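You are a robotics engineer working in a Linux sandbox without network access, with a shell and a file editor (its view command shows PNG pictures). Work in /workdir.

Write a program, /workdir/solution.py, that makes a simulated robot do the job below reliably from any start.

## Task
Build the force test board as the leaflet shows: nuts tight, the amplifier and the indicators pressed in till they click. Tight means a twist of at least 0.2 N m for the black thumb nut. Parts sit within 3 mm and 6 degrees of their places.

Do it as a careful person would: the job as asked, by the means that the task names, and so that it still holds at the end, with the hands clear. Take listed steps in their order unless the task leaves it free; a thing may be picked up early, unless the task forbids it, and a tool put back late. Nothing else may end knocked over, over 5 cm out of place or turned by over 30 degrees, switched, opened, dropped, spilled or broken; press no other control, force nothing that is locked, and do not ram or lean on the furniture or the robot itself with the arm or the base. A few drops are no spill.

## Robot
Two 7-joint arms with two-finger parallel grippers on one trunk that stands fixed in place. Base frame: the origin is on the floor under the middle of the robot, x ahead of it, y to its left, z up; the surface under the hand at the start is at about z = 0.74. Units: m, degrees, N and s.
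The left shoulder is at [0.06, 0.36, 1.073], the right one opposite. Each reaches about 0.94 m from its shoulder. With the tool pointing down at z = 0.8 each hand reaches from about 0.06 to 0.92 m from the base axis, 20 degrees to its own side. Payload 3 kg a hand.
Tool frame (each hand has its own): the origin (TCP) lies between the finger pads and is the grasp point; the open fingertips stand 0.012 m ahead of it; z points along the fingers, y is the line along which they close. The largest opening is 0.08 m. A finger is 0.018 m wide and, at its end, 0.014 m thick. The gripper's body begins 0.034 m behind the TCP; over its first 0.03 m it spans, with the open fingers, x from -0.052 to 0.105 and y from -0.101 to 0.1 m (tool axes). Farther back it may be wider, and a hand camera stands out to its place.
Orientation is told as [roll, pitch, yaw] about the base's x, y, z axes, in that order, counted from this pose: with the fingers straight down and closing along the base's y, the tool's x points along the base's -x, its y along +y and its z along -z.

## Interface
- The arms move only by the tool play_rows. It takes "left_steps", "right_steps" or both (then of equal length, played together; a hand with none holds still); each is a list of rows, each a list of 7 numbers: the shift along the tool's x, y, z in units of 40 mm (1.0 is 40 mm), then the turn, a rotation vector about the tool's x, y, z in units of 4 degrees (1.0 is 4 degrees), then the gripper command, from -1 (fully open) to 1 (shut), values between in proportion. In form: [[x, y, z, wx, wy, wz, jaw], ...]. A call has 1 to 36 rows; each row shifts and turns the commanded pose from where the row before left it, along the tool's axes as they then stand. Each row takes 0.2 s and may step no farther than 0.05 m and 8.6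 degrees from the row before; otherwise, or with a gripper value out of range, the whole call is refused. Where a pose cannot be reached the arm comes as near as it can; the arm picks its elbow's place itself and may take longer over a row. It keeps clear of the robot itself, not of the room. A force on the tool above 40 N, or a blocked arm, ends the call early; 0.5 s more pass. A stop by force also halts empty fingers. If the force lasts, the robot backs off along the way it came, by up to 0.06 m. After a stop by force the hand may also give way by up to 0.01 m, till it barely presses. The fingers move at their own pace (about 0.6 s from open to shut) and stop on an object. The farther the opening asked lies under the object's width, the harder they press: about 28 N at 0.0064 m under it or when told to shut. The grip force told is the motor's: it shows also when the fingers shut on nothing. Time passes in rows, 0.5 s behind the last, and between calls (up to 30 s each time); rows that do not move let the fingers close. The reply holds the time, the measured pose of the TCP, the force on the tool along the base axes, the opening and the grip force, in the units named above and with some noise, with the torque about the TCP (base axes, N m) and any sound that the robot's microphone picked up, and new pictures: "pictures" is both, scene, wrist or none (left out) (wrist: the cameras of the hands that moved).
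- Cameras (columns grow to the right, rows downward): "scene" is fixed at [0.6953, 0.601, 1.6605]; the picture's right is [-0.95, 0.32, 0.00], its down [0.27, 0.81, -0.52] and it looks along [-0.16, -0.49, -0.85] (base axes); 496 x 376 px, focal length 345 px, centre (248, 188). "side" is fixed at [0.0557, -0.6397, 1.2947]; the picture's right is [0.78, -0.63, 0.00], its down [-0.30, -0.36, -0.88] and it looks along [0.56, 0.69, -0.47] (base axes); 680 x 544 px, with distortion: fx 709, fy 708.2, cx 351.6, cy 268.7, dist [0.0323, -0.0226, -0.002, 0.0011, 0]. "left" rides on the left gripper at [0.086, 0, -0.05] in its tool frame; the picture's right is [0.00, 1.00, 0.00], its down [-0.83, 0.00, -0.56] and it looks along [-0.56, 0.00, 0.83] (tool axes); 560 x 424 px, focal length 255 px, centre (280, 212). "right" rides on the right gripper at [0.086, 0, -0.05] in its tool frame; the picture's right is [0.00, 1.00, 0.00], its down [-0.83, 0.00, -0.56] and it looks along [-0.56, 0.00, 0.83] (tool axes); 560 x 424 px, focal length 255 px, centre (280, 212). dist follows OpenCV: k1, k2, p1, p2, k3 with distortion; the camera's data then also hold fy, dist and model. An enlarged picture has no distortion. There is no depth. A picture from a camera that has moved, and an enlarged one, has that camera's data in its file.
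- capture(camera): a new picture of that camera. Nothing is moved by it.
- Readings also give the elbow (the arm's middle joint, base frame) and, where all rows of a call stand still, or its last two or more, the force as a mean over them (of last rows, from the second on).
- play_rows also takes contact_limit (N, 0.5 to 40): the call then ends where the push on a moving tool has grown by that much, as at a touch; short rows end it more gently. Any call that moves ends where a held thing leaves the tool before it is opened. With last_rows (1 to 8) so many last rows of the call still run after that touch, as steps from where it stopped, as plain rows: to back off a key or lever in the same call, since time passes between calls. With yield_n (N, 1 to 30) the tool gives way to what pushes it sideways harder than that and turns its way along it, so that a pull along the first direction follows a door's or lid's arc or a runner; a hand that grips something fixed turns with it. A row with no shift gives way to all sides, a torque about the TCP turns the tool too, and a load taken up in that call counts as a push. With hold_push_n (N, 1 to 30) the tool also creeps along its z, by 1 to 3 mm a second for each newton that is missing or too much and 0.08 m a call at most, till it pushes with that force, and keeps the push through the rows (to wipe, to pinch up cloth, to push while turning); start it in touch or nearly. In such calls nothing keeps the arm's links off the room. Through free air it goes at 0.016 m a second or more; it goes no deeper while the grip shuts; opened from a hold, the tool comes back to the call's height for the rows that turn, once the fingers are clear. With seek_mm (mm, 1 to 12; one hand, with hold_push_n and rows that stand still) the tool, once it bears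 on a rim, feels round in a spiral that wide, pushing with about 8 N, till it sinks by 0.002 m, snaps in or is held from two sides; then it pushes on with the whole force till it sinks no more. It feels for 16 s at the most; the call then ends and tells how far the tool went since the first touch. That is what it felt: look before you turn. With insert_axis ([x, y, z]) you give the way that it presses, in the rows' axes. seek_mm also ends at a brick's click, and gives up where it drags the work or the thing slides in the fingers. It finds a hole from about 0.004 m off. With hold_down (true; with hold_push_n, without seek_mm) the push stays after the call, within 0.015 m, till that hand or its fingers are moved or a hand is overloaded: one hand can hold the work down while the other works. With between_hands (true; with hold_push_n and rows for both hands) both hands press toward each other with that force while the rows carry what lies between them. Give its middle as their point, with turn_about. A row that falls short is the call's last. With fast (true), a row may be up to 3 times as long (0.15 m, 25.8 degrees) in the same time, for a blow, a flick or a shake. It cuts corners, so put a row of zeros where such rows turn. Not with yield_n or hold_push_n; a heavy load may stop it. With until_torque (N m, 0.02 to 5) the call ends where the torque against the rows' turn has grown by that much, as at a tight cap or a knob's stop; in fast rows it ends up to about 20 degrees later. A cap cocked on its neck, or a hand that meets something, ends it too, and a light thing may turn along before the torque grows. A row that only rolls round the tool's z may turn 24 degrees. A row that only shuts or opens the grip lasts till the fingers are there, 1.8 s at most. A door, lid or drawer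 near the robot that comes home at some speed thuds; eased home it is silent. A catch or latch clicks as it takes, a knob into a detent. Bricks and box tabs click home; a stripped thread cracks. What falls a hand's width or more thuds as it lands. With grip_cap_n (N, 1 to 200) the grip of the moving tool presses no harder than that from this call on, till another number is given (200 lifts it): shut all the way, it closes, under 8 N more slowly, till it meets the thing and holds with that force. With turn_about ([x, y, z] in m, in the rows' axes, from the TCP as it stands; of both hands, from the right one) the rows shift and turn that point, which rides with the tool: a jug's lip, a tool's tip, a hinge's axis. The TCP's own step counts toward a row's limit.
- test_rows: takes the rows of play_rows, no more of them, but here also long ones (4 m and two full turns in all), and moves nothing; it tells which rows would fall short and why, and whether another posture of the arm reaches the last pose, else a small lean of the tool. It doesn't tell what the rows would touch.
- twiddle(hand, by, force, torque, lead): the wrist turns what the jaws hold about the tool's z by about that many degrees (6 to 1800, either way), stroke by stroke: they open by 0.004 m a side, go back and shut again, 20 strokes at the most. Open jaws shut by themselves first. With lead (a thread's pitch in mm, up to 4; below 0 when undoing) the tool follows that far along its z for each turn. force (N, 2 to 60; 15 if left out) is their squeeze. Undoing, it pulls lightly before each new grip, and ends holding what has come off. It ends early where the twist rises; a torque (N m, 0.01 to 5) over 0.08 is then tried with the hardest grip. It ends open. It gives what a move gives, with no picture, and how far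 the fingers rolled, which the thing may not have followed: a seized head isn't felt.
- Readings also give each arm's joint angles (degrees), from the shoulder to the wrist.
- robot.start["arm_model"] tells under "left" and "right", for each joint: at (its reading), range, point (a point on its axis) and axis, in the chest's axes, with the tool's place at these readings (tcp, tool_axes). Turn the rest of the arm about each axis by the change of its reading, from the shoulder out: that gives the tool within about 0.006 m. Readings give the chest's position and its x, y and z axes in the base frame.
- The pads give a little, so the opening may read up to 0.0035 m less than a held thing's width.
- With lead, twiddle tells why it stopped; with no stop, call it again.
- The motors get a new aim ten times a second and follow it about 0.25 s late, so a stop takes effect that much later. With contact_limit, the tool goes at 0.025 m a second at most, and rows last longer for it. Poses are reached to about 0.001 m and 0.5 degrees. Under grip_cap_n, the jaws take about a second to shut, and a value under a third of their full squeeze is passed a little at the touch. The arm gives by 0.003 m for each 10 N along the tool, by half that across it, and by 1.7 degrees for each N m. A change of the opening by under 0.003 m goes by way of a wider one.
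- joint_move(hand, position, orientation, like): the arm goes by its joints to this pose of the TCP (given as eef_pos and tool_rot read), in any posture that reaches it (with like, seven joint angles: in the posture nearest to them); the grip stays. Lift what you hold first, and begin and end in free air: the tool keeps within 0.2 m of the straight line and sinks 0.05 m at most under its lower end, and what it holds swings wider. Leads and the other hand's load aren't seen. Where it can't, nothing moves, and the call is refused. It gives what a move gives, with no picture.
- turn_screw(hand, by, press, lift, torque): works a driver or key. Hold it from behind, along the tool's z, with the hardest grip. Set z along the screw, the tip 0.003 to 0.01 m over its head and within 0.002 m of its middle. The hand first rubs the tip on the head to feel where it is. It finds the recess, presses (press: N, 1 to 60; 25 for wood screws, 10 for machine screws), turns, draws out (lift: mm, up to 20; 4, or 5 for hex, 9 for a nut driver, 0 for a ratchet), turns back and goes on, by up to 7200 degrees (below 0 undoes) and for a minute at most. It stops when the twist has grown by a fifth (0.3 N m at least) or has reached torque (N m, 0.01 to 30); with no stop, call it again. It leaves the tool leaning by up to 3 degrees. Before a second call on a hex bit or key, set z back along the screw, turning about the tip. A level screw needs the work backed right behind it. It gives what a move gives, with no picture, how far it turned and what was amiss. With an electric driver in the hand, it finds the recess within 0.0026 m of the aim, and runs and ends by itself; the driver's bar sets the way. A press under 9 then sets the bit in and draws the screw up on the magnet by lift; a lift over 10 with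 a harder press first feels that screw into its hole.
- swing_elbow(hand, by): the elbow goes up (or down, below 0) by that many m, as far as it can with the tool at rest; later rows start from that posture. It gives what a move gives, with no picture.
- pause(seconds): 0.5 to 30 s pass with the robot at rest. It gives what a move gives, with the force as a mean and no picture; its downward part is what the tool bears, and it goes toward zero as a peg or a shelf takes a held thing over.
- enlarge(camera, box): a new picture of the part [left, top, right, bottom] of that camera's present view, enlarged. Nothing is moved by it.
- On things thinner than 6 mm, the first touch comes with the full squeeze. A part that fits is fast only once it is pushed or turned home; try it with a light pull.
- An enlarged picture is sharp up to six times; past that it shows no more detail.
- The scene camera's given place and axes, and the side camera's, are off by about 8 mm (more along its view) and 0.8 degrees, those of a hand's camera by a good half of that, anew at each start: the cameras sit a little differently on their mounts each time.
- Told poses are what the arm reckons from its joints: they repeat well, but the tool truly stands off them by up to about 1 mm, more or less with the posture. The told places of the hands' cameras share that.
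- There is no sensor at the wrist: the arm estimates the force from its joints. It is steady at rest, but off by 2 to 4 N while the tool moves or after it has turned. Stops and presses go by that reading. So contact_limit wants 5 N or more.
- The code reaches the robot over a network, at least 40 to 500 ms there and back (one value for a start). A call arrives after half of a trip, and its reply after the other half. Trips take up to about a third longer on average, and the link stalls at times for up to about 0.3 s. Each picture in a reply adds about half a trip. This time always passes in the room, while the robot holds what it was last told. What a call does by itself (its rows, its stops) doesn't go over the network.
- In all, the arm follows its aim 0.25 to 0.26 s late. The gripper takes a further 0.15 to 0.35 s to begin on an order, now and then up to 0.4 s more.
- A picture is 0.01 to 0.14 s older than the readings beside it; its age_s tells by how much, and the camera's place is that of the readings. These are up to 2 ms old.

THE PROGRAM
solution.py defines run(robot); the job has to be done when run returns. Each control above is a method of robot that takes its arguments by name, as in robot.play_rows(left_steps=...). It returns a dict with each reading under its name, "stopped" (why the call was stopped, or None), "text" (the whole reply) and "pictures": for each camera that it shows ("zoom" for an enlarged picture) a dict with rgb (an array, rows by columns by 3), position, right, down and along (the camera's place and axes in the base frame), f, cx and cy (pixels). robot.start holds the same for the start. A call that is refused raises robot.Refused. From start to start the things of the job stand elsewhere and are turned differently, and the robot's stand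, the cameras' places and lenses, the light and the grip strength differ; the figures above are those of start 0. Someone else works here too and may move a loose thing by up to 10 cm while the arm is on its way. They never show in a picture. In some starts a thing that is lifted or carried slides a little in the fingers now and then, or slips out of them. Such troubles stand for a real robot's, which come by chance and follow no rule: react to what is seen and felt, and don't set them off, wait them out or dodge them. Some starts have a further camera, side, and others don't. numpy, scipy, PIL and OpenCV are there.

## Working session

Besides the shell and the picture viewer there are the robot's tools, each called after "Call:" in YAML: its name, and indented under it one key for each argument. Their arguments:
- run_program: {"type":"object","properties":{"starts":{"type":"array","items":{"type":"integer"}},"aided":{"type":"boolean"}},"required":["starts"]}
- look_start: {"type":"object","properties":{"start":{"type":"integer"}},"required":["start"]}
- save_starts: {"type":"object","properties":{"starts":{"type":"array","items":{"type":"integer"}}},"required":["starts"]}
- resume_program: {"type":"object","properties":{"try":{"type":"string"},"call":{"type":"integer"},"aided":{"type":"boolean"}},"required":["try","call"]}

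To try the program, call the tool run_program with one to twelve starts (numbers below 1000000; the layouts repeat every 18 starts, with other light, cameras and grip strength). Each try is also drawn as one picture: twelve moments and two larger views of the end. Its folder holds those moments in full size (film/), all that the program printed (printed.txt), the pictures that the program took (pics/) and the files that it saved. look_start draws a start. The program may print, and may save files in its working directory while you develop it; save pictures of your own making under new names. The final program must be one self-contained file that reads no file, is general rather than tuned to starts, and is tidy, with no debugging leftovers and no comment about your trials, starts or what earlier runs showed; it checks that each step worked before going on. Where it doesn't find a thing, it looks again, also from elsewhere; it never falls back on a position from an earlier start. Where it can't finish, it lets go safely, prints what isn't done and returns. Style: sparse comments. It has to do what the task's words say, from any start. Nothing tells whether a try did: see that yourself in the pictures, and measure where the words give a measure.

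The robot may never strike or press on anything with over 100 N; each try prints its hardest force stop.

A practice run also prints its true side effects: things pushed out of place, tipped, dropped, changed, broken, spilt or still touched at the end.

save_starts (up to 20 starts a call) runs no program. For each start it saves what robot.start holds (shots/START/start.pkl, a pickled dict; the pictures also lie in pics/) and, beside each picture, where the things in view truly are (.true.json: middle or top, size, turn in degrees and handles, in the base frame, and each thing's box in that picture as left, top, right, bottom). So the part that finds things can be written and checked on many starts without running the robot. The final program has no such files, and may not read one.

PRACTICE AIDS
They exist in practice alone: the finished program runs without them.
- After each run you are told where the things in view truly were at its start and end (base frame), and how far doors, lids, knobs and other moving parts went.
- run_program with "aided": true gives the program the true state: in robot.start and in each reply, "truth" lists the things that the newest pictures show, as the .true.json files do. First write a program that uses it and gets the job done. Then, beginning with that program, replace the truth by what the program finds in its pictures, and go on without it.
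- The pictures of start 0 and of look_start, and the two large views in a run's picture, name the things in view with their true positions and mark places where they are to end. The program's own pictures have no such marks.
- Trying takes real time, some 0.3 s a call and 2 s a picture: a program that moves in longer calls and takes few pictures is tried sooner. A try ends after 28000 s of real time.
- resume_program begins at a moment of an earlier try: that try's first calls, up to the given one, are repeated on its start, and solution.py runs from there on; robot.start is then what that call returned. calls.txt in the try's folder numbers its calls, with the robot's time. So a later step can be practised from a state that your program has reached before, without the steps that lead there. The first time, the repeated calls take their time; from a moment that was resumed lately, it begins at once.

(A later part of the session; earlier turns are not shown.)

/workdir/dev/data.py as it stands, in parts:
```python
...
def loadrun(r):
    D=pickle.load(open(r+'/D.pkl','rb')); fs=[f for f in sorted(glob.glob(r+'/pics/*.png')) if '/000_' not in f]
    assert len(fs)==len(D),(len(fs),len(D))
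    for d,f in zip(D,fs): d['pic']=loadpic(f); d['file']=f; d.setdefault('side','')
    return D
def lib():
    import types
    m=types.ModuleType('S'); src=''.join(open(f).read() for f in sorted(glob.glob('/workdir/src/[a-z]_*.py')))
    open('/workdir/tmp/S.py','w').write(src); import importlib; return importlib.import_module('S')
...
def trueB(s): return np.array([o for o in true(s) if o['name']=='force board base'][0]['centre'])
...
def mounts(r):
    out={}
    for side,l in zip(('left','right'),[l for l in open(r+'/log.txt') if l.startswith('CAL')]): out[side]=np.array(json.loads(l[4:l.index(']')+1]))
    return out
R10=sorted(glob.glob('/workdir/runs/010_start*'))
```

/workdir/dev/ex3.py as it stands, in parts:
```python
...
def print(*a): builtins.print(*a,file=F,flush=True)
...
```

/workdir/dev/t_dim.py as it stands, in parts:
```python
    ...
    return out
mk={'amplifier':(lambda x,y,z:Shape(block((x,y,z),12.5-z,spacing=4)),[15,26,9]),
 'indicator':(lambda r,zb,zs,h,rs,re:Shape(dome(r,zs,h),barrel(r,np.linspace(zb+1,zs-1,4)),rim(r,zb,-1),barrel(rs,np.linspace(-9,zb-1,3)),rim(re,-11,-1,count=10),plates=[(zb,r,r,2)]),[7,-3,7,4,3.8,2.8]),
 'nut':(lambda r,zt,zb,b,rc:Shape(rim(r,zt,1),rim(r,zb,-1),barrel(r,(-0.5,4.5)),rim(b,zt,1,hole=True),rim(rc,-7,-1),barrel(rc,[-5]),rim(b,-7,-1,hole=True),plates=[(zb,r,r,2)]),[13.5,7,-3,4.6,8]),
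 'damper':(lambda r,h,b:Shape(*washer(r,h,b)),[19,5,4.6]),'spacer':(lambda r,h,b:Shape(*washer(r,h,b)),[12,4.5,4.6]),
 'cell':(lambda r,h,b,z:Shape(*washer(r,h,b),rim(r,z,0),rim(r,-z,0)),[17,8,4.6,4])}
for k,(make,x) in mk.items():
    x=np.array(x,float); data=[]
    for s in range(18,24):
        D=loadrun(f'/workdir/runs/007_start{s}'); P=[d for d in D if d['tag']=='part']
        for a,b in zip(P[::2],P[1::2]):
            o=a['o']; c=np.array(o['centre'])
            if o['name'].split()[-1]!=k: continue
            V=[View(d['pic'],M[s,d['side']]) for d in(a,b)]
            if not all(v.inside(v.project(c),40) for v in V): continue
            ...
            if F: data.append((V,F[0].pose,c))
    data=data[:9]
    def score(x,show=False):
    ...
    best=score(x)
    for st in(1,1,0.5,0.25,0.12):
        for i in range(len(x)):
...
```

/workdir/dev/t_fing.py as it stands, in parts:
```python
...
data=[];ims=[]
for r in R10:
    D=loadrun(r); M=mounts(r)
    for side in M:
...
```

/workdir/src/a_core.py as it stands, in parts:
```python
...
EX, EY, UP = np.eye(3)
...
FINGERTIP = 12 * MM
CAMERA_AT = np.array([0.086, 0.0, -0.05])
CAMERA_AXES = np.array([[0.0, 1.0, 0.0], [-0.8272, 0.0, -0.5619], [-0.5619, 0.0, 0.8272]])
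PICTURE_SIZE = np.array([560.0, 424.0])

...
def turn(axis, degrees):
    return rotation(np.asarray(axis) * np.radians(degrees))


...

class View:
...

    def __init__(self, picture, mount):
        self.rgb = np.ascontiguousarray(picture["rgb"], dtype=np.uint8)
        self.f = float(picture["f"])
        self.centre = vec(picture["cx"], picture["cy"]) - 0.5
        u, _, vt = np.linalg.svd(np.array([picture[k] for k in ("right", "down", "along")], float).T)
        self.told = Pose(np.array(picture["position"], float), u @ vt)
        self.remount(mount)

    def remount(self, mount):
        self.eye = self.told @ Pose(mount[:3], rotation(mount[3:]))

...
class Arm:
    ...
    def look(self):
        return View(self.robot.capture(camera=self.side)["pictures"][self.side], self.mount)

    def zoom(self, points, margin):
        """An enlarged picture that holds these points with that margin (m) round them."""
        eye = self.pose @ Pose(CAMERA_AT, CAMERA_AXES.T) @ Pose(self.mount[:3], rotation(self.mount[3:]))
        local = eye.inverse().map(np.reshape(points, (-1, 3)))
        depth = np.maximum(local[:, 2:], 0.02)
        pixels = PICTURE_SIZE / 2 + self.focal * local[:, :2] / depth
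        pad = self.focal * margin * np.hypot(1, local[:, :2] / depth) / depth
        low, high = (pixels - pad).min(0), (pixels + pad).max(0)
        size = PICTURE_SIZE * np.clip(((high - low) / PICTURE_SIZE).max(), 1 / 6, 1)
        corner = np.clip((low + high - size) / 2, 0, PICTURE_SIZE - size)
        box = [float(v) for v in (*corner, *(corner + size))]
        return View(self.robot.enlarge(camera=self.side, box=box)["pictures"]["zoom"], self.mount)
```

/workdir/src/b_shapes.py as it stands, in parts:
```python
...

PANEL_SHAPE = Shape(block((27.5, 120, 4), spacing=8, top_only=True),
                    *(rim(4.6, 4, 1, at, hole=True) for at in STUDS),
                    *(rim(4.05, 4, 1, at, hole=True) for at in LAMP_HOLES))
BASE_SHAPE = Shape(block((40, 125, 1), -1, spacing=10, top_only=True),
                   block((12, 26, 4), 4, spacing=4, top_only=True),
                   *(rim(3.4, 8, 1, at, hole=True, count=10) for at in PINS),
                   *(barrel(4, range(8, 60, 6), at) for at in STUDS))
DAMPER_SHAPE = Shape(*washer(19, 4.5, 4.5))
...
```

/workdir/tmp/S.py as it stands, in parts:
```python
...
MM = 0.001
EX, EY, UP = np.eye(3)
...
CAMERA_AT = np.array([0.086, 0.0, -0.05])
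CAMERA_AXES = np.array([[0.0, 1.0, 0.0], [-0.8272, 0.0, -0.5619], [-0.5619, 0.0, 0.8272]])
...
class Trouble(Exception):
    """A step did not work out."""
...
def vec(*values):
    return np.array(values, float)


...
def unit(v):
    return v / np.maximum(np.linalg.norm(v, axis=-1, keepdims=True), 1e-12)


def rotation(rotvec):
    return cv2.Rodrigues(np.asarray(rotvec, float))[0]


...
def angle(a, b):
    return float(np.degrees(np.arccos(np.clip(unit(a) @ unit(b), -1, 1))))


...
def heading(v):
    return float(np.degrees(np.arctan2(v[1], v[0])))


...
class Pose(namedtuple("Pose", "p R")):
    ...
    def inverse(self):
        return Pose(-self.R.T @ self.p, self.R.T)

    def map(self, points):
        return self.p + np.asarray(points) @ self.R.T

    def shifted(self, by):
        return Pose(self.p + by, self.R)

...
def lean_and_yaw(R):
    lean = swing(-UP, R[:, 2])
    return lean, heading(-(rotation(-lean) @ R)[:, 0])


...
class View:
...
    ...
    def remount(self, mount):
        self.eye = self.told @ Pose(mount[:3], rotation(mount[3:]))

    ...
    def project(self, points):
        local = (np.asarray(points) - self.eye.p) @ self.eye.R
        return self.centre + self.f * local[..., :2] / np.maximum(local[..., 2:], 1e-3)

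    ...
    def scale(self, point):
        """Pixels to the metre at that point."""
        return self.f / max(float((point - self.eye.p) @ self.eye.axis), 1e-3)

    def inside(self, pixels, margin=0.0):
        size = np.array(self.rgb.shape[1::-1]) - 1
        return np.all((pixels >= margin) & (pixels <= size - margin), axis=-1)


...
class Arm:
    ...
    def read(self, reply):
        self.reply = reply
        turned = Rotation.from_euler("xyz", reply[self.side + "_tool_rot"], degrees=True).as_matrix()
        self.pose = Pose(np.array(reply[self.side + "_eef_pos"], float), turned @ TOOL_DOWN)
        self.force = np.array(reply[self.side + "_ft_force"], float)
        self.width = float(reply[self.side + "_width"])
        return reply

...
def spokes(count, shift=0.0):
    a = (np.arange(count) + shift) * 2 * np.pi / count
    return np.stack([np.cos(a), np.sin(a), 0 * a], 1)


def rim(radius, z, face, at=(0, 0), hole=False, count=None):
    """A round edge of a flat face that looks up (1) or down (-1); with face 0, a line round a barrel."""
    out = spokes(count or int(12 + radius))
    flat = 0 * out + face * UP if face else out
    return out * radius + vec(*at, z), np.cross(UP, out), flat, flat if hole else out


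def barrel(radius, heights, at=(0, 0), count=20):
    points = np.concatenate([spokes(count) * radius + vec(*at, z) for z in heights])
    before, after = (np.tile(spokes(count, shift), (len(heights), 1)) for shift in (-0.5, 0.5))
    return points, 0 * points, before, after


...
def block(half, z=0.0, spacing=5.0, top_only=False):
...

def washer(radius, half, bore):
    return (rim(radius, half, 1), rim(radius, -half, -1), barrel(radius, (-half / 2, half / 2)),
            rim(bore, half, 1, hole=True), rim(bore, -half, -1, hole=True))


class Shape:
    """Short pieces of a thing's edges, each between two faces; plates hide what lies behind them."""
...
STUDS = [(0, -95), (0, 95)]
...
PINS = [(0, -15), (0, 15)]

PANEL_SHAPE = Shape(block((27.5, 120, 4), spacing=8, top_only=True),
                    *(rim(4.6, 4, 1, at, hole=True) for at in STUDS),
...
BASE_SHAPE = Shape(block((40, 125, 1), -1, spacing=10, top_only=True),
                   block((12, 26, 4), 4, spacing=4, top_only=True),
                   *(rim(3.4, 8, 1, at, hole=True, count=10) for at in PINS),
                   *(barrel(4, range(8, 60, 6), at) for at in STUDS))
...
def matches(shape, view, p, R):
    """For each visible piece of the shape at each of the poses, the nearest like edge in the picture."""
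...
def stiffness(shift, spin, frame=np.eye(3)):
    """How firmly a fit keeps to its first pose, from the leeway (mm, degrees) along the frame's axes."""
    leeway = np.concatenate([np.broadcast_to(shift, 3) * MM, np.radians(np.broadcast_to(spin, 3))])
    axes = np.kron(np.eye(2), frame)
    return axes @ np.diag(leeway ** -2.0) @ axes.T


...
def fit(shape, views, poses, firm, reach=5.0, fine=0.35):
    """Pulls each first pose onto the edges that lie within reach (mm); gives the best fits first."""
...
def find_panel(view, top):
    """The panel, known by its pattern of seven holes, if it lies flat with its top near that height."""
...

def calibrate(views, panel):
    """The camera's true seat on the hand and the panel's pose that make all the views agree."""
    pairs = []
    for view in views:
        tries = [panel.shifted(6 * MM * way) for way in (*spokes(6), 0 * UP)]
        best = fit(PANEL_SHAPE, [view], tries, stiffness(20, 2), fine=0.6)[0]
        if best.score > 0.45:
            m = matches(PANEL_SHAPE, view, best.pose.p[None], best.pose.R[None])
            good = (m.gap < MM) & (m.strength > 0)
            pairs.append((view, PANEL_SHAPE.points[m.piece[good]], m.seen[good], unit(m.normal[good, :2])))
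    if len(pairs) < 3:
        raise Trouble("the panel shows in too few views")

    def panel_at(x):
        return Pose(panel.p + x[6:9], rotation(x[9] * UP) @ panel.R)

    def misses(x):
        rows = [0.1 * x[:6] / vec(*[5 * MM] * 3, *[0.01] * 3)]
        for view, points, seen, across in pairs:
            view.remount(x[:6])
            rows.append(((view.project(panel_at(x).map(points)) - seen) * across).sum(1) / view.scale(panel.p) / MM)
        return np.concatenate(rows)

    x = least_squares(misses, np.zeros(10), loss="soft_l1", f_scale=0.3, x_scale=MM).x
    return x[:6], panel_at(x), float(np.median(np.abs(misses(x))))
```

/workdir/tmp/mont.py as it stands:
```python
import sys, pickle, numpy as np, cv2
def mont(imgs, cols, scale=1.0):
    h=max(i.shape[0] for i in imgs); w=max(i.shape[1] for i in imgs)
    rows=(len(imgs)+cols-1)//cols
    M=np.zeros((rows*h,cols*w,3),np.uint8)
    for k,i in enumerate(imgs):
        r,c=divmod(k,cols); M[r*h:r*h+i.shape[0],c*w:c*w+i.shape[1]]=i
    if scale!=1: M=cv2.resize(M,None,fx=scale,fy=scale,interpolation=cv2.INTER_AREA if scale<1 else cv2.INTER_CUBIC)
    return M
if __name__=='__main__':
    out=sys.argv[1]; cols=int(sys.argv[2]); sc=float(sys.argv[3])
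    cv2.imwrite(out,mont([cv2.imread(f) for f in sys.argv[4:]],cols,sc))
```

View /workdir/tmp/m.png

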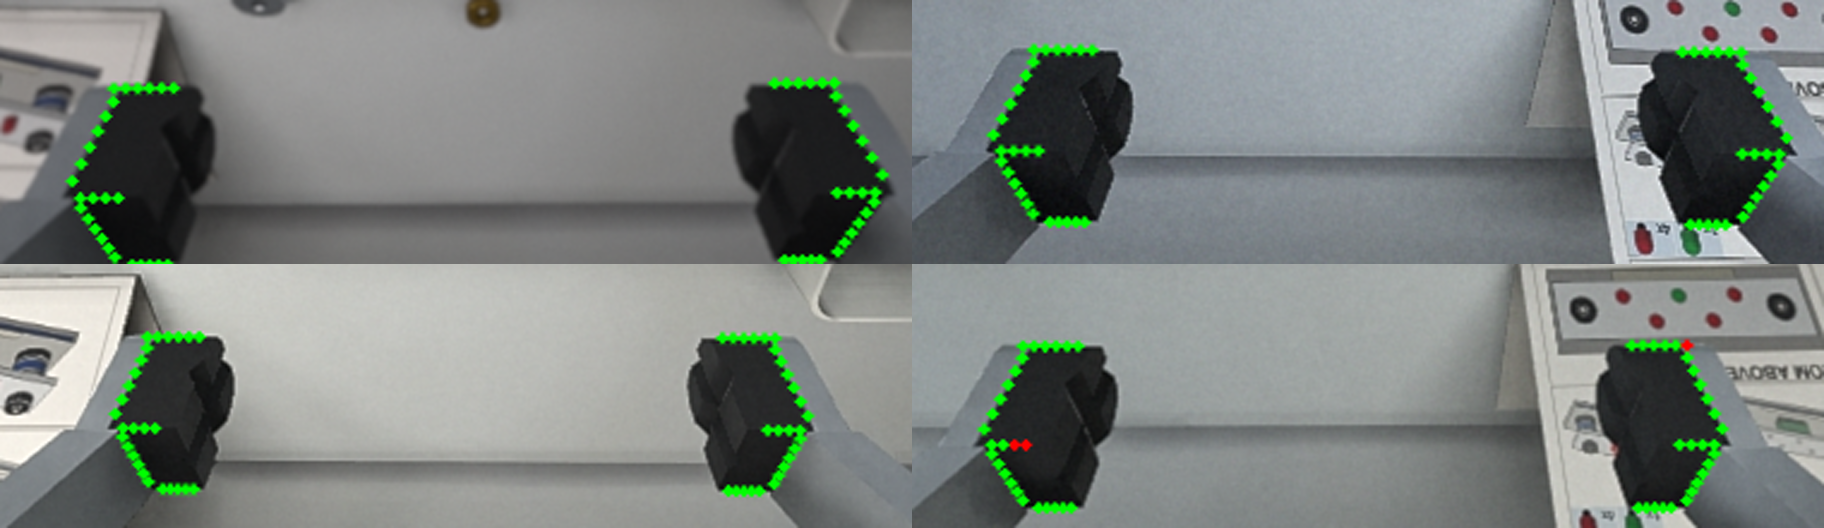

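```bash
cd /workdir && rm -f tmp/m.png; python - <<'EOF'
s=open('/workdir/src/b_shapes.py').read()
s=s.replace('''def washer(''','''def strokes(*lines, count=6):
    """Straight edges that the hand's own camera always sees."""
    a, b = np.repeat(np.array(lines, float), count, 0).transpose(1, 0, 2)
    t = np.resize((np.arange(count) + 0.5) / count, len(a))[:, None]
    face = np.tile(unit(CAMERA_AT), (len(a), 1))
    return a + t * (b - a), unit(b - a), face, face


def washer(''')
s=s.replace('''PANEL_SHAPE =''','''OPEN_PADS_SHAPE = Shape(*(strokes([(9, 41 * s, 9.9), (9, 51 * s, 9.9)], [(-8.4, 41 * s, -5.2), (-8.4, 47 * s, -5.2)],
                                  [(9, 42 * s, -5.2), (9, 48 * s, -5.2)], [(9, 49.3 * s, -4), (9, 49.3 * s, 9)],
                                  [(-7.5, 48 * s, -5.2), (8, 48 * s, -5.2)]) for s in (-1, 1)))
PANEL_SHAPE =''')
open('/workdir/src/b_shapes.py','w').write(s)
s=open('/workdir/src/c_fit.py').read()
a=s.index("def calibrate(")
s=s[:a]+'''def edge_pairs(shape, view, pose, spread):
    """The shape's points and the edge pixels that they fall on, if the view shows it near that pose."""
    tries = [pose.shifted(spread * MM * way) for way in (*spokes(6), UP, -UP, 0 * UP)]
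    best = fit(shape, [view], tries, stiffness(3 * spread, spread / 3), reach=spread, fine=0.5)[0]
    m = matches(shape, view, best.pose.p[None], best.pose.R[None])
    good = (m.gap < 0.8 * MM) & (m.strength > 0)
    if best.score < 0.5 or good.sum() < 40:
        return []
    return [(view, shape.points[m.piece[good]], m.seen[good], unit(m.normal[good, :2]))]


def calibrate(views, panel, own_view, tool):
    """The camera's true seat on the hand and the panel's pose, from views of the panel and of the open fingers."""
    def panel_at(x):
        return Pose(panel.p + x[6:9], rotation(x[9] * UP) @ panel.R)

    def misses(x):
        rows = [0.1 * x[:6] / vec(*[5 * MM] * 3, *[0.01] * 3)]
        for view, points, seen, across in pairs:
            view.remount(x[:6])
            pose, trust = (tool, 4.0) if view is own_view else (panel_at(x), 1.0)
            rows.append(trust * ((view.project(pose.map(points)) - seen) * across).sum(1) / view.scale(pose.p) / MM)
        return np.concatenate(rows)

    pairs = [pair for view in views for pair in edge_pairs(PANEL_SHAPE, view, panel, 6)]
    if len(pairs) < 3:
        raise Trouble("the panel shows in too few views")
    x = least_squares(misses, np.zeros(10), loss="soft_l1", f_scale=0.5, x_scale=MM).x
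    own_view.remount(x[:6])
    pairs += edge_pairs(OPEN_PADS_SHAPE, own_view, tool, 2)
    x = least_squares(misses, x, loss="soft_l1", f_scale=0.5, x_scale=MM).x
    if np.percentile(np.abs(misses(x)), 85) > 1.8:
        raise Trouble("the views of the panel don't agree")
    return x[:6], panel_at(x)
'''
open('/workdir/src/c_fit.py','w').write(s)
EOF
cat > dev/t_cal.py <<'EOF'
import sys,time; sys.path.insert(0,'/workdir/dev')
from data import *
S=lib(); np.set_printoptions(precision=2,suppress=True,linewidth=200)
from S import *
out={}; ims=[]; data=[]
for r in R10:
    D=loadrun(r); s=int(r[-2:]); B=trueB(s)
    for side in('left','right'):
        sv=[d for d in D if d['side']==side and d['tag']=='survey']
        first=[find_panel(View(d['pic'],np.zeros(6)),0.77) for d in sv]
        V=[View(d['pic'],np.zeros(6)) for d in D if d['side']==side and d['tag']=='cal']
        P=[f for f in first if f][0]
        m,P2=calibrate(V,P,View(sv[0]['pic'],np.zeros(6)),Pose(*sv[0]['pose']))
        V=[View(d['pic'],m) for d in D if d['side']==side and d['tag']=='base']
        b=fit(BASE_SHAPE,V,[P2@Pose(vec(-0.125,0,-0.005),np.eye(3))],stiffness(10,(0.05,0.05,3)),fine=0.6)[0]
        print(s,side,[int(bool(f)) for f in first],'d',(m[:3]-mounts(r)[side][:3])*1e3,np.degrees(m[3:]-mounts(r)[side][3:]),'panel',(P2.p-[B[0]+.125,B[1],.766])*1e3,'%.2f'%heading(P2.R[:,0]),'base',(b.pose.p-[B[0],B[1],.762])*1e3,'%.2f s%.2f'%(heading(b.pose.R[:,0]),b.score))
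        out[s,side]=m; data+=[([v],b.pose) for v in V[:2]]
pickle.dump(out,open('/workdir/tmp/mounts.pkl','wb'))
def make(bx,by,sx,sy,sz,h,r): return Shape(block((bx,by,1),-1,spacing=10,top_only=True),block((sx,sy,sz/2),sz/2,spacing=4,top_only=True),*(rim(h,sz,1,at,hole=True,count=10) for at in PINS),*(barrel(r,range(8,60,6),at) for at in STUDS))
x=np.array([40,125,12,26,8,3.4,4.]); data=data[::2]
def score(x): sh=make(*x); return np.mean([fit(sh,V,[p],stiffness((3,3,1),(.3,.3,1)),reach=1.2,fine=0.4)[0].score for V,p in data])
best=score(x)
for st in(1,1,0.5,0.25):
    for i in range(len(x)):
        for sg in(1,-1):
            y=x.copy(); y[i]+=sg*st; v=score(y)
            if v>best: best,x=v,y; break
print(x,best)
EOF
python dev/t_cal.py
python - <<'EOF'
s=open('/workdir/dev/t_dim.py').read()
s=s.replace("for s in range(18,24):\n        D=loadrun(f'/workdir/runs/007_start{s}');","for r in R10:\n        s=int(r[-2:]); D=loadrun(r);").replace("for a,b in zip(P[::2],P[1::2]):","for a,b,e in zip(P[::3],P[1::3],P[2::3]):").replace("for d in(a,b)]","for d in(a,b,e)]").replace("data=data[:9]","data=data[:12]")
s=s.replace("[7,-3,7,4,3.8,2.8]","[6.9,-3.5,6,5,3.7,2.8]").replace("[13.5,7,-3,4.6,8]","[13.8,6.4,-2.5,4.4,8.8]").replace("[15,26,9]","[14.5,25.5,9.5]").replace("[19,5,4.6]","[19,4.5,4.5]").replace("[12,4.5,4.6]","[12,4,4.6]").replace("[17,8,4.6,4]","[17,7.5,4.5,4]").replace("in(1,1,0.5,0.25,0.12)","in(0.5,0.5,0.25,0.12)")
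open('/workdir/dev/t_dim.py','w').write(s)
EOF
python dev/t_dim.py
```

```text
37 left [0, 1, 1] d [-1.16  0.28 -0.24] [ 0.    0.33 -0.4 ] panel [-0.29  0.69  0.71] 0.44 base [-0.3   0.33 -1.46] 0.39 s0.74
37 right [0, 1, 1] d [-1.73  0.63  0.05] [ 0.08  0.39 -0.09] panel [-0.09  1.2  -0.47] 0.25 base [ 0.05  1.28 -3.02] 0.24 s0.82
39 left [0, 1, 1] d [ 0.21 -0.17  0.61] [ 0.01 -0.06  0.05] panel [-0.55  0.51  0.18] -0.08 base [-0.52  0.58 -3.38] -0.04 s0.87
39 right [0, 1, 1] d [-0.23  1.66 -0.12] [ 0.27  0.06 -0.  ] panel [-1.16  0.76  0.68] 0.03 base [-1.01  0.67 -0.63] 0.01 s0.78
41 left [0, 1, 1] d [ 0.55 -0.93  0.5 ] [-0.15 -0.1  -0.02] panel [-0.57 -0.47  0.55] -0.04 base [-0.48 -0.5  -1.65] 0.03 s0.81
41 right [0, 1, 1] d [-1.12 -2.78  0.34] [-0.44  0.2   0.02] panel [ 1.29  0.87 -0.24] 0.16 base [ 1.03  0.71 -0.95] 0.29 s0.76
42 left [0, 1, 1] d [0.85 0.26 0.39] [ 0.09 -0.18  0.01] panel [-0.57  0.37  0.1 ] -0.08 base [-0.95  0.17 -2.72] -0.04 s0.85
42 right [0, 1, 1] d [-2.99  2.52  0.12] [ 0.36  0.69 -0.33] panel [-1.25  2.08 -0.63] 0.16 base [-1.63  2.48 -2.89] 0.09 s0.79
43 left [0, 1, 1] d [-0.19  0.36  0.37] [ 0.1   0.05 -0.09] panel [-0.49 -0.12  0.52] 0.20 base [-0.71 -0.41 -1.67] 0.12 s0.74
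43 right [0, 1, 1] d [ 0.42  1.86 -0.09] [ 0.33 -0.08 -0.01] panel [-0.99 -0.08 -0.21] 0.36 base [-0.94 -0.33 -2.69] 0.28 s0.85
46 left [0, 1, 1] d [-0.54 -0.26  0.33] [-0.05  0.16 -0.25] panel [-0.34 -0.17 -0.05] -0.12 base [-0.61  0.03 -1.43] -0.06 s0.74
46 right [0, 1, 1] d [ 0.15 -1.3  -0.23] [-0.25 -0.   -0.22] panel [ 1.81 -0.46  0.79] -0.08 base [ 1.48 -0.29 -0.53] -0.06 s0.76
47 left [0, 1, 1] d [-0.16  0.62 -0.07] [0.12 0.02 0.05] panel [-0.21  0.46  0.46] 0.12 base [-0.69  0.18 -1.97] 0.13 s0.75
47 right [0, 1, 1] d [-3.41  0.69  0.56] [ 0.19  0.75 -0.22] panel [-0.97  2.61 -0.78] 0.42 base [-1.06  2.34 -1.22] 0.47 s0.73
52 left [0, 1, 1] d [ 0.48  1.43 -0.41] [ 0.25 -0.1  -0.09] panel [-0.35 -0.06 -1.63] 0.23 base [-1.11 -0.52 -2.96] 0.27 s0.76
52 right [0, 1, 1] d [-3.1   0.77  0.29] [ 0.19  0.69 -0.25] panel [-1.52  2.19  0.86] 0.02 base [-1.4   2.53 -0.37] 0.08 s0.77
[ 39.5  124.75  12.    25.75   8.25   3.65   3.75] 0.8524605654948516
amplifier 5 [14.38 25.25  8.75] 0.6963343122412363
    [0.75 0.6  0.61 0.72 0.8 ] dz [ 0.47 -0.91 -0.24 -0.55  0.62]
indicator 11 [ 6.78 -3.13  6.5   5.62  3.82  2.3 ] 0.7217180401903917
    [0.54 0.75 0.76 0.66 0.79 0.66 0.85 0.68 0.85 0.68 0.72] dz [-0.52 -1.61 -1.46  0.85  1.3  -0.83 -1.01 -0.44  0.4  -0.91  0.15]
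nut 10 [13.55  6.65 -2.75  4.4   8.42] 0.7158787371496701
    [0.73 0.76 0.64 0.78 0.74 0.6  0.8  0.77 0.64 0.69] dz [ 0.21  1.13  0.2   0.44  0.32  0.77 -0.49 -0.28  0.17 -0.18]
damper 10 [19.    4.37  4.5 ] 0.736743121426666
    [0.7  0.67 0.75 0.79 0.76 0.7  0.82 0.77 0.69 0.72] dz [ 0.46  0.67 -0.16  0.27  0.14  0.68 -0.26 -0.29  1.28 -1.78]
spacer 6 [11.88  4.    4.48] 0.729777184474175
    [0.73 0.81 0.82 0.71 0.57 0.75] dz [ 1.46 -0.12  0.46  0.51 -0.3  -0.95]
cell 9 [17.    7.38  4.5   3.88] 0.7216002932551581
    [0.64 0.83 0.68 0.7  0.72 0.72 0.71 0.73 0.76] dz [ 0.06 -0.57  0.24  0.12  0.15  0.42  0.54 -0.85  0.4 ]
```

```bash
cd /workdir && cat > tmp/t.py <<'EOF'
import sys,time; sys.path.insert(0,'/workdir/dev')
from data import *
S=lib(); np.set_printoptions(precision=2,suppress=True,linewidth=200)
from S import *
for r in [R10[0],R10[6]]:
    D=loadrun(r); s=int(r[-2:]); B=trueB(s); P=Pose(vec(B[0]+.125,B[1],.766),np.eye(3))
    for side in('left','right'):
        m=mounts(r)[side]; print(s,side)
        for d in D:
            if d['side']==side and d['tag'] in('cal','survey','base','fingers'):
                v=View(d['pic'],m); T=Pose(*d['pose'])
                if not v.inside(v.project(P.p),20): continue
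                f=fit(PANEL_SHAPE,[v],[P],stiffness(20,5),reach=3,fine=0.4)[0]
                rel=T.inverse()@v.told; dR=Rotation.from_matrix(rel.R@CAMERA_AXES).as_rotvec(degrees=True)
                print('  ',d['tag'][:3],'yaw %4.0f lean %2.0f'%(lean_and_yaw(T.R)[1],angle(T.axis,-UP)),(f.pose.p-P.p)*1e3,Rotation.from_matrix(f.pose.R).as_rotvec(degrees=True),'%.2f'%f.score,'| told',rel.p*1e3,dR,d['pic'].get('age_s'))
EOF
python tmp/t.py
```

```text
37 left
   sur yaw   -0 lean  4 [-5.35  3.71  4.64] [ 0.9  -1.31  0.7 ] 0.54 | told [ 86.66   0.08 -50.88] [-0.02 -0.05  0.07] 0.033
   sur yaw    0 lean  4 [-3.39  0.6   2.64] [ 0.72 -1.72  0.46] 0.60 | told [ 86.55   0.04 -50.74] [-0.01 -0.05  0.1 ] 0.023
   cal yaw  -90 lean 25 [-0.29  1.46  1.61] [0.13 0.07 0.02] 0.70 | told [ 86.18  -0.61 -50.75] [ 0.07 -0.06 -0.  ] 0.042
   cal yaw  -90 lean 15 [-0.83  0.27  1.1 ] [ 0.35 -2.16  0.04] 0.68 | told [ 86.73  -0.39 -50.6 ] [ 0.   -0.05  0.04] 0.018
   cal yaw   -0 lean  5 [-0.04  0.71  0.07] [-0.08 -1.16 -0.08] 0.76 | told [ 86.35   0.12 -50.77] [ 0.06 -0.06  0.02] 0.021
   cal yaw   60 lean 25 [-0.22  1.2   0.  ] [ 0.11 -0.37  0.06] 0.81 | told [ 85.84   0.67 -50.68] [ 0.02 -0.02  0.1 ] 0.018
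   cal yaw   90 lean 25 [-0.05  0.39  2.58] [-0.13  2.48 -0.08] 0.56 | told [ 86.34   0.32 -50.77] [-0.04 -0.05  0.02] 0.025
   fin yaw    0 lean  0 [-1.15  1.41  0.48] [-0.45 -0.61 -0.77] 0.59 | told [ 86.2    0.45 -50.9 ] [-0.    0.04  0.04] 0.033
   bas yaw   45 lean 25 [-1.24  0.56  3.13] [-0.13 -1.17 -0.06] 0.73 | told [ 86.3    0.43 -50.89] [-0.01  0.01  0.04] 0.047
   bas yaw  -45 lean 15 [-0.6   0.97  0.28] [ 0.47 -3.73 -0.07] 0.61 | told [ 86.64   0.21 -50.7 ] [-0.02 -0.03  0.03] 0.04
   bas yaw   45 lean 25 [-1.37  0.5   3.04] [-0.32 -0.82 -0.09] 0.70 | told [ 86.18   0.43 -50.62] [-0.08  0.    0.11] 0.043
37 right
   sur yaw   -0 lean  4 [-2.85 -1.93  1.7 ] [-0.45 -2.26 -0.25] 0.74 | told [ 86.72   1.02 -50.27] [-0.02  0.01  0.02] 0.051
   sur yaw   -0 lean  4 [-2.31 -0.59  1.06] [-0.46 -0.24 -0.3 ] 0.80 | told [ 86.49   0.92 -49.89] [-0.01  0.    0.04] 0.051
   sur yaw   -0 lean  4 [-0.48  0.84 -0.72] [-0.05 -0.32 -0.09] 0.94 | told [ 86.82   1.22 -50.27] [-0.01 -0.02  0.02] 0.038
   cal yaw  -75 lean 15 [-0.03  1.17 -0.85] [-0.06 -1.02 -0.04] 0.97 | told [ 87.63   0.39 -49.9 ] [ 0.01 -0.03  0.  ] 0.046
   cal yaw  -45 lean 25 [-0.28  0.92 -0.67] [-0.06 -0.11 -0.03] 1.00 | told [ 87.26   0.6  -50.92] [ 0.06 -0.01  0.03] 0.047
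   cal yaw   -0 lean  5 [-0.08  1.07 -0.65] [-0.07 -0.15 -0.04] 0.99 | told [ 86.65   1.19 -50.65] [ 0.04 -0.06  0.04] 0.031
   cal yaw   30 lean 25 [-0.14  1.18 -0.8 ] [-0.05 -0.08 -0.01] 0.99 | told [ 86.11   1.42 -50.23] [ 0.03 -0.03  0.08] 0.043
   cal yaw   90 lean 25 [-0.07  0.94 -0.49] [-0.17  0.   -0.03] 0.99 | told [ 85.33   0.41 -49.8 ] [-0.02  0.03  0.08] 0.03
   fin yaw   -0 lean  0 [-0.01  1.12 -0.9 ] [ 0.05 -0.16  0.08] 0.58 | told [ 86.63   1.4  -50.2 ] [0.03 0.02 0.08] 0.044
   bas yaw    0 lean  5 [-0.13  1.21 -0.73] [-0.07 -0.09 -0.04] 0.98 | told [ 86.69   1.52 -50.08] [ 0.03 -0.02  0.1 ] 0.044
   bas yaw  -45 lean 15 [-0.18  1.24 -0.85] [ 0.2  -0.09  0.07] 0.98 | told [ 87.22   0.53 -50.05] [-0.04 -0.02  0.09] 0.052
   bas yaw    0 lean  5 [-0.11  0.94 -0.82] [-0.06 -0.13 -0.02] 0.98 | told [ 86.41   1.04 -50.28] [-0.02  0.02  0.11] 0.037
47 left
   sur yaw    0 lean  4 [-2.83  3.19  3.56] [ 0.39 -1.01  0.46] 0.63 | told [ 86.78   0.74 -51.13] [ 0.01 -0.04 -0.01] 0.042
   sur yaw    0 lean  4 [-2.92  0.48  3.13] [ 1.24 -0.67  1.07] 0.65 | told [ 86.78   0.84 -51.23] [ 0.02 -0.07 -0.02] 0.047
   cal yaw  -90 lean 25 [-0.26  0.65  0.49] [ 0.03 -0.07  0.14] 0.93 | told [ 86.36  -0.46 -51.23] [ 0.03  0.01 -0.04] 0.046
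   cal yaw  -90 lean 25 [-0.14  0.75  0.67] [-0.47 -0.28  0.13] 0.76 | told [ 86.97  -0.39 -50.8 ] [-0.   -0.04  0.06] 0.032
   cal yaw    0 lean  5 [-0.06  0.49  0.06] [ 0.01 -0.61  0.14] 0.97 | told [ 86.67   0.42 -50.98] [-0.03  0.01  0.11] 0.043
   cal yaw   60 lean 25 [-0.18  0.41  0.34] [-0.04 -0.36  0.11] 0.95 | told [ 86.09   0.66 -50.8 ] [ 0.02 -0.07  0.08] 0.038
   cal yaw   90 lean 25 [-0.27  0.19  0.43] [ 0.29 -0.08  0.14] 0.82 | told [ 86.07   0.31 -50.89] [-0.01 -0.01  0.04] 0.03
   fin yaw   -0 lean  0 [-0.15  0.89  0.22] [-0.08 -0.4   0.1 ] 0.62 | told [ 86.61   0.1  -51.15] [ 0.02  0.03 -0.06] 0.028
   bas yaw   45 lean 25 [-0.98  0.47  0.64] [ 0.82 -1.22  0.15] 0.93 | told [ 86.63   0.72 -50.74] [-0.   -0.04  0.04] 0.041
   bas yaw  -45 lean 25 [-0.22  0.61  0.58] [-0.71 -1.08  0.14] 0.88 | told [ 86.7   -0.09 -50.38] [ 0.05 -0.06 -0.05] 0.038
47 right
   sur yaw   -0 lean  4 [-2.36 -0.08  1.98] [-0.42 -0.8  -0.28] 0.79 | told [ 87.03   2.06 -50.42] [-0.01 -0.09  0.01] 0.035
   sur yaw   -0 lean  4 [-2.58  0.61  1.76] [-0.18  0.25 -0.24] 0.86 | told [ 86.71   1.77 -50.02] [-0.06 -0.02 -0.02] 0.046
   sur yaw   -0 lean  4 [-1.06  2.1  -0.24] [ 0.03 -0.07 -0.11] 0.97 | told [ 86.93   1.97 -50.31] [-0.04 -0.03  0.03] 0.032
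   cal yaw  -90 lean 25 [-0.83  2.39 -0.05] [ 0.05 -0.04 -0.09] 0.95 | told [ 87.96  -0.72 -49.47] [-0.03 -0.03 -0.02] 0.022
   cal yaw  -45 lean 25 [-1.37  2.43 -0.28] [ 0.04 -0.16 -0.07] 1.00 | told [ 88.12   0.51 -51.43] [-0.03  0.05  0.03] 0.05
   cal yaw   -0 lean  5 [-0.95  2.02 -0.39] [-0.01 -0.12 -0.1 ] 0.99 | told [ 86.8    1.84 -50.07] [ 0.03 -0.02  0.04] 0.042
   cal yaw   30 lean 25 [-1.02  2.44 -0.4 ] [ 0.04 -0.01 -0.07] 0.99 | told [ 85.95   2.41 -49.98] [0.07 0.02 0.07] 0.039
   cal yaw   90 lean 25 [-1.18  2.09 -0.03] [-0.12  0.1  -0.04] 0.99 | told [ 84.47   1.03 -49.44] [ 0.02 -0.03  0.04] 0.028
   fin yaw    0 lean  0 [-1.24  2.03 -0.6 ] [ 0.02 -0.09 -0.11] 0.82 | told [ 86.88   2.18 -49.94] [0.04 0.   0.01] 0.053
   bas yaw   45 lean  5 [-1.04  2.02  0.23] [-0.45  0.09 -0.2 ] 0.98 | told [ 85.14   2.1  -50.21] [ 0.   -0.05 -0.01] 0.053
   bas yaw  -45 lean  5 [-1.21  2.18 -0.24] [ 0.3  -0.15  0.04] 0.99 | told [ 87.84   0.86 -50.28] [ 0.06 -0.02  0.03] 0.044
```

```bash
cd /workdir && python - <<'EOF'
s=open('/workdir/src/a_core.py').read()
s=s.replace('''    """A hand camera's picture; mount corrects the pose that the robot tells for the camera."""

    def __init__(self, picture, mount):''','''    """A hand camera's picture, taken with the tool at tcp; mount corrects the camera's seat on the hand."""

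    def __init__(self, picture, tcp, mount):''')
s=s.replace('''        self.told = Pose(np.array(picture["position"], float), u @ vt)
''','''        self.tool = Pose(np.array(tcp, float), u @ vt @ CAMERA.R.T)
''').replace("self.eye = self.told @ Pose(mount[:3], rotation(mount[3:]))","self.eye = self.tool @ seat(mount)")
s=s.replace('''CAMERA_AT = np.array([0.086, 0.0, -0.05])
CAMERA_AXES = np.array([[0.0, 1.0, 0.0], [-0.8272, 0.0, -0.5619], [-0.5619, 0.0, 0.8272]])
''','')
s=s.replace('''class View:''','''CAMERA = Pose(vec(0.086, 0, -0.05), turn(EY, -34.19) @ turn(UP, 90))


def seat(mount):
    return CAMERA @ Pose(mount[:3], rotation(mount[3:]))


class View:''')
s=s.replace('''        return View(self.robot.capture(camera=self.side)["pictures"][self.side], self.mount)''','''        reply = self.robot.capture(camera=self.side)
        return View(reply["pictures"][self.side], reply[self.side + "_eef_pos"], self.mount)''')
s=s.replace('''        return View(self.robot.enlarge(camera=self.side, box=box)["pictures"]["zoom"], self.mount)''','''        reply = self.robot.enlarge(camera=self.side, box=box)
        return View(reply["pictures"]["zoom"], reply[self.side + "_eef_pos"], self.mount)''')
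s=s.replace('''        eye = self.pose @ Pose(CAMERA_AT, CAMERA_AXES.T) @ Pose(self.mount[:3], rotation(self.mount[3:]))
''','''        eye = self.pose @ seat(self.mount)
''')
open('/workdir/src/a_core.py','w').write(s)
s=open('/workdir/src/b_shapes.py').read()
s=s.replace("unit(CAMERA_AT)","unit(CAMERA.p)").replace("block((27.5, 120, 4), spacing=8, top_only=True)","block((27.4, 119.9, 4), spacing=10)")
s=s.replace("block((40, 125, 1)","block((39.6, 124.7, 1)").replace("rim(3.4, 8, 1","rim(3.6, 8, 1").replace("barrel(4, range","barrel(3.8, range")
open('/workdir/src/b_shapes.py','w').write(s)
s=open('/workdir/src/c_fit.py').read()
s=s.replace("def calibrate(views, panel, own_view, tool):","def calibrate(views, panel, own_view):").replace("(tool, 4.0)","(view.tool, 4.0)").replace("own_view, tool, 2)","own_view, own_view.tool, 2)")
open('/workdir/src/c_fit.py','w').write(s)
s=open('/workdir/dev/data.py').read()
s+='''
def mk(S,d,m=np.zeros(6)): return S.View(d['pic'],d['pose'][0],m)
'''
open('/workdir/dev/data.py','w').write(s)
import re
for f in('t_cal','t_dim','t_part'):
    s=open(f'/workdir/dev/{f}.py').read()
    s=s.replace("View(d['pic'],","mk(S,d,").replace("View(sv[0]['pic'],np.zeros(6)),Pose(*sv[0]['pose']))","mk(S,sv[0]))")
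    if f=='t_dim': s=s.replace("mk={","MK={").replace("mk.items","MK.items")
    if f=='t_cal': s=s[:s.index("def make")].replace("-0.005)","-0.006)").replace("B[1],.762]","B[1],.760]")
    open(f'/workdir/dev/{f}.py','w').write(s)
EOF
python -c "
import sys; sys.path.insert(0,'dev')
from data import *
S=lib(); print(S.CAMERA.R.T)
d=loadrun(R10[0])[0]; print(d['pic']['along'],d['pic']['down'],d['pic']['right'])"; python dev/t_cal.py; python dev/t_dim.py
```

```text
[[ 5.06500851e-17  1.00000000e+00  3.44088409e-17]
 [-8.27178664e-01  6.12323400e-17 -5.61939016e-01]
 [-5.61939016e-01  0.00000000e+00  8.27178664e-01]]
[0.5042, -0.0041, -0.8636] [0.8636, -0.0009, 0.5042] [0.0028, 1.0, -0.0031]
37 left [0, 1, 1] d [ 0.14  0.17 -0.93] [-0.05 -0.02 -0.21] panel [0.13 0.38 0.11] 0.13 base [0.25 0.1  0.83] 0.10 s0.89
37 right [0, 1, 1] d [ 0.09  0.12 -0.59] [ 0.05 -0.02  0.08] panel [ 0.06 -0.09 -0.7 ] -0.08 base [ 0.21  0.32 -0.25] -0.06 s0.87
39 left [0, 1, 1] d [-0.12  0.33  0.  ] [0.06 0.01 0.07] panel [-0.06  0.54 -0.29] -0.06 base [ 0.06  0.7  -0.61] -0.05 s0.92
39 right [0, 1, 1] d [ 0.29 -0.19 -0.54] [-0.11 -0.04  0.1 ] panel [0.1  0.44 0.66] -0.08 base [0.48 0.72 1.47] -0.10 s0.89
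41 left [0, 1, 1] d [ 1.26 -0.24 -0.12] [-0.08 -0.26  0.01] panel [-0.68 -0.82  0.07] -0.11 base [-0.21 -0.71  1.23] -0.08 s0.88
41 right [0, 1, 1] d [ 0.61 -0.99  0.33] [-0.03 -0.13  0.09] panel [-0.47 -0.12  0.04] 0.03 base [-0.47 -0.    0.74] 0.02 s0.84
42 left [0, 1, 1] d [ 0.53  0.11 -0.57] [-0.03 -0.19  0.07] panel [-0.26  0.16  0.03] -0.14 base [-0.02  0.19  0.46] -0.11 s0.90
42 right [0, 1, 1] d [-1.23  0.64 -0.53] [-0.01  0.27 -0.17] panel [ 0.31  1.21 -0.59] -0.13 base [ 0.27  1.66 -0.21] -0.07 s0.83
43 left [0, 1, 1] d [ 0.6  -0.14 -0.51] [-0.02 -0.12 -0.05] panel [-0.14  0.21  0.19] 0.10 base [-0.33 -0.37  0.66] 0.07 s0.88
43 right [0, 1, 1] d [ 1.49 -0.19 -0.74] [-0.11 -0.37  0.24] panel [ 0.66 -0.98  0.01] 0.04 base [ 0.93 -1.23 -0.22] 0.04 s0.90
46 left [0, 1, 1] d [-0.58  0.32 -0.52] [ 0.01  0.18 -0.36] panel [-0.52 -0.2  -0.33] -0.01 base [-0.71 -0.14  0.82] -0.01 s0.89
46 right [0, 1, 1] d [-0.37  0.16  0.03] [ 0.04  0.09 -0.25] panel [ 0.21 -0.25  1.16] -0.02 base [ 0.29 -0.23  1.4 ] 0.01 s0.85
47 left [0, 1, 1] d [ 0.05  0.59 -1.11] [ 0.07 -0.03  0.1 ] panel [0.2  0.14 0.12] 0.05 base [-0.09 -0.04  0.7 ] 0.03 s0.87
47 right [0, 1, 1] d [ 0.1  -0.09 -0.16] [-0.03 -0.01 -0.03] panel [-0.26  0.43 -0.24] -0.05 base [-0.11  0.48  0.43] -0.00 s0.88
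52 left [0, 1, 1] d [ 0.72  1.36 -1.2 ] [ 0.16 -0.2   0.03] panel [ 0.14 -0.26 -1.84] 0.08 base [-0.17 -0.69 -0.88] 0.06 s0.87
52 right [0, 1, 1] d [-1.18 -1.24 -0.26] [-0.16  0.26 -0.2 ] panel [-0.26  0.66  0.65] -0.18 base [-0.14  1.03  1.8 ] -0.07 s0.83
amplifier 5 [14.38 25.13  8.75] 0.7064023992300458
    [0.77 0.61 0.64 0.78 0.73] dz [ 0.35 -0.19 -0.81  0.16 -1.15]
indicator 11 [ 6.9  -3.5   6.38  5.    3.58  2.42] 0.7790872686344502
    [0.71 0.86 0.82 0.72 0.89 0.77 0.83 0.77 0.73 0.68 0.8 ] dz [-0.38 -1.18 -0.54  0.26 -0.07 -0.03  0.09  0.27 -0.87 -1.05 -0.53]
nut 10 [13.68  6.65 -2.62  4.4   9.05] 0.7623773809878797
    [0.8  0.78 0.7  0.78 0.72 0.79 0.75 0.85 0.72 0.73] dz [-0.95 -0.69 -0.07 -0.26 -0.52 -0.74  0.47  0.9  -0.21 -0.95]
damper 10 [18.88  4.5   4.5 ] 0.7529872058540636
    [0.75 0.71 0.8  0.72 0.82 0.66 0.7  0.88 0.77 0.71] dz [ 0.18  0.1  -0.38  0.16 -0.6  -0.15 -0.33 -0.35  0.04 -2.12]
spacer 6 [11.87  4.13  4.48] 0.7788606509866205
    [0.89 0.81 0.78 0.76 0.68 0.76] dz [ 0.44  0.18  0.38 -0.61 -0.83 -1.44]
cell 9 [17.    7.5   4.5   3.88] 0.793714186965691
    [0.79 0.81 0.83 0.76 0.76 0.77 0.81 0.85 0.75] dz [ 0.24 -0.49 -0.26 -0.06 -0.71 -0.6  -0.36 -0.51 -0.76]
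```

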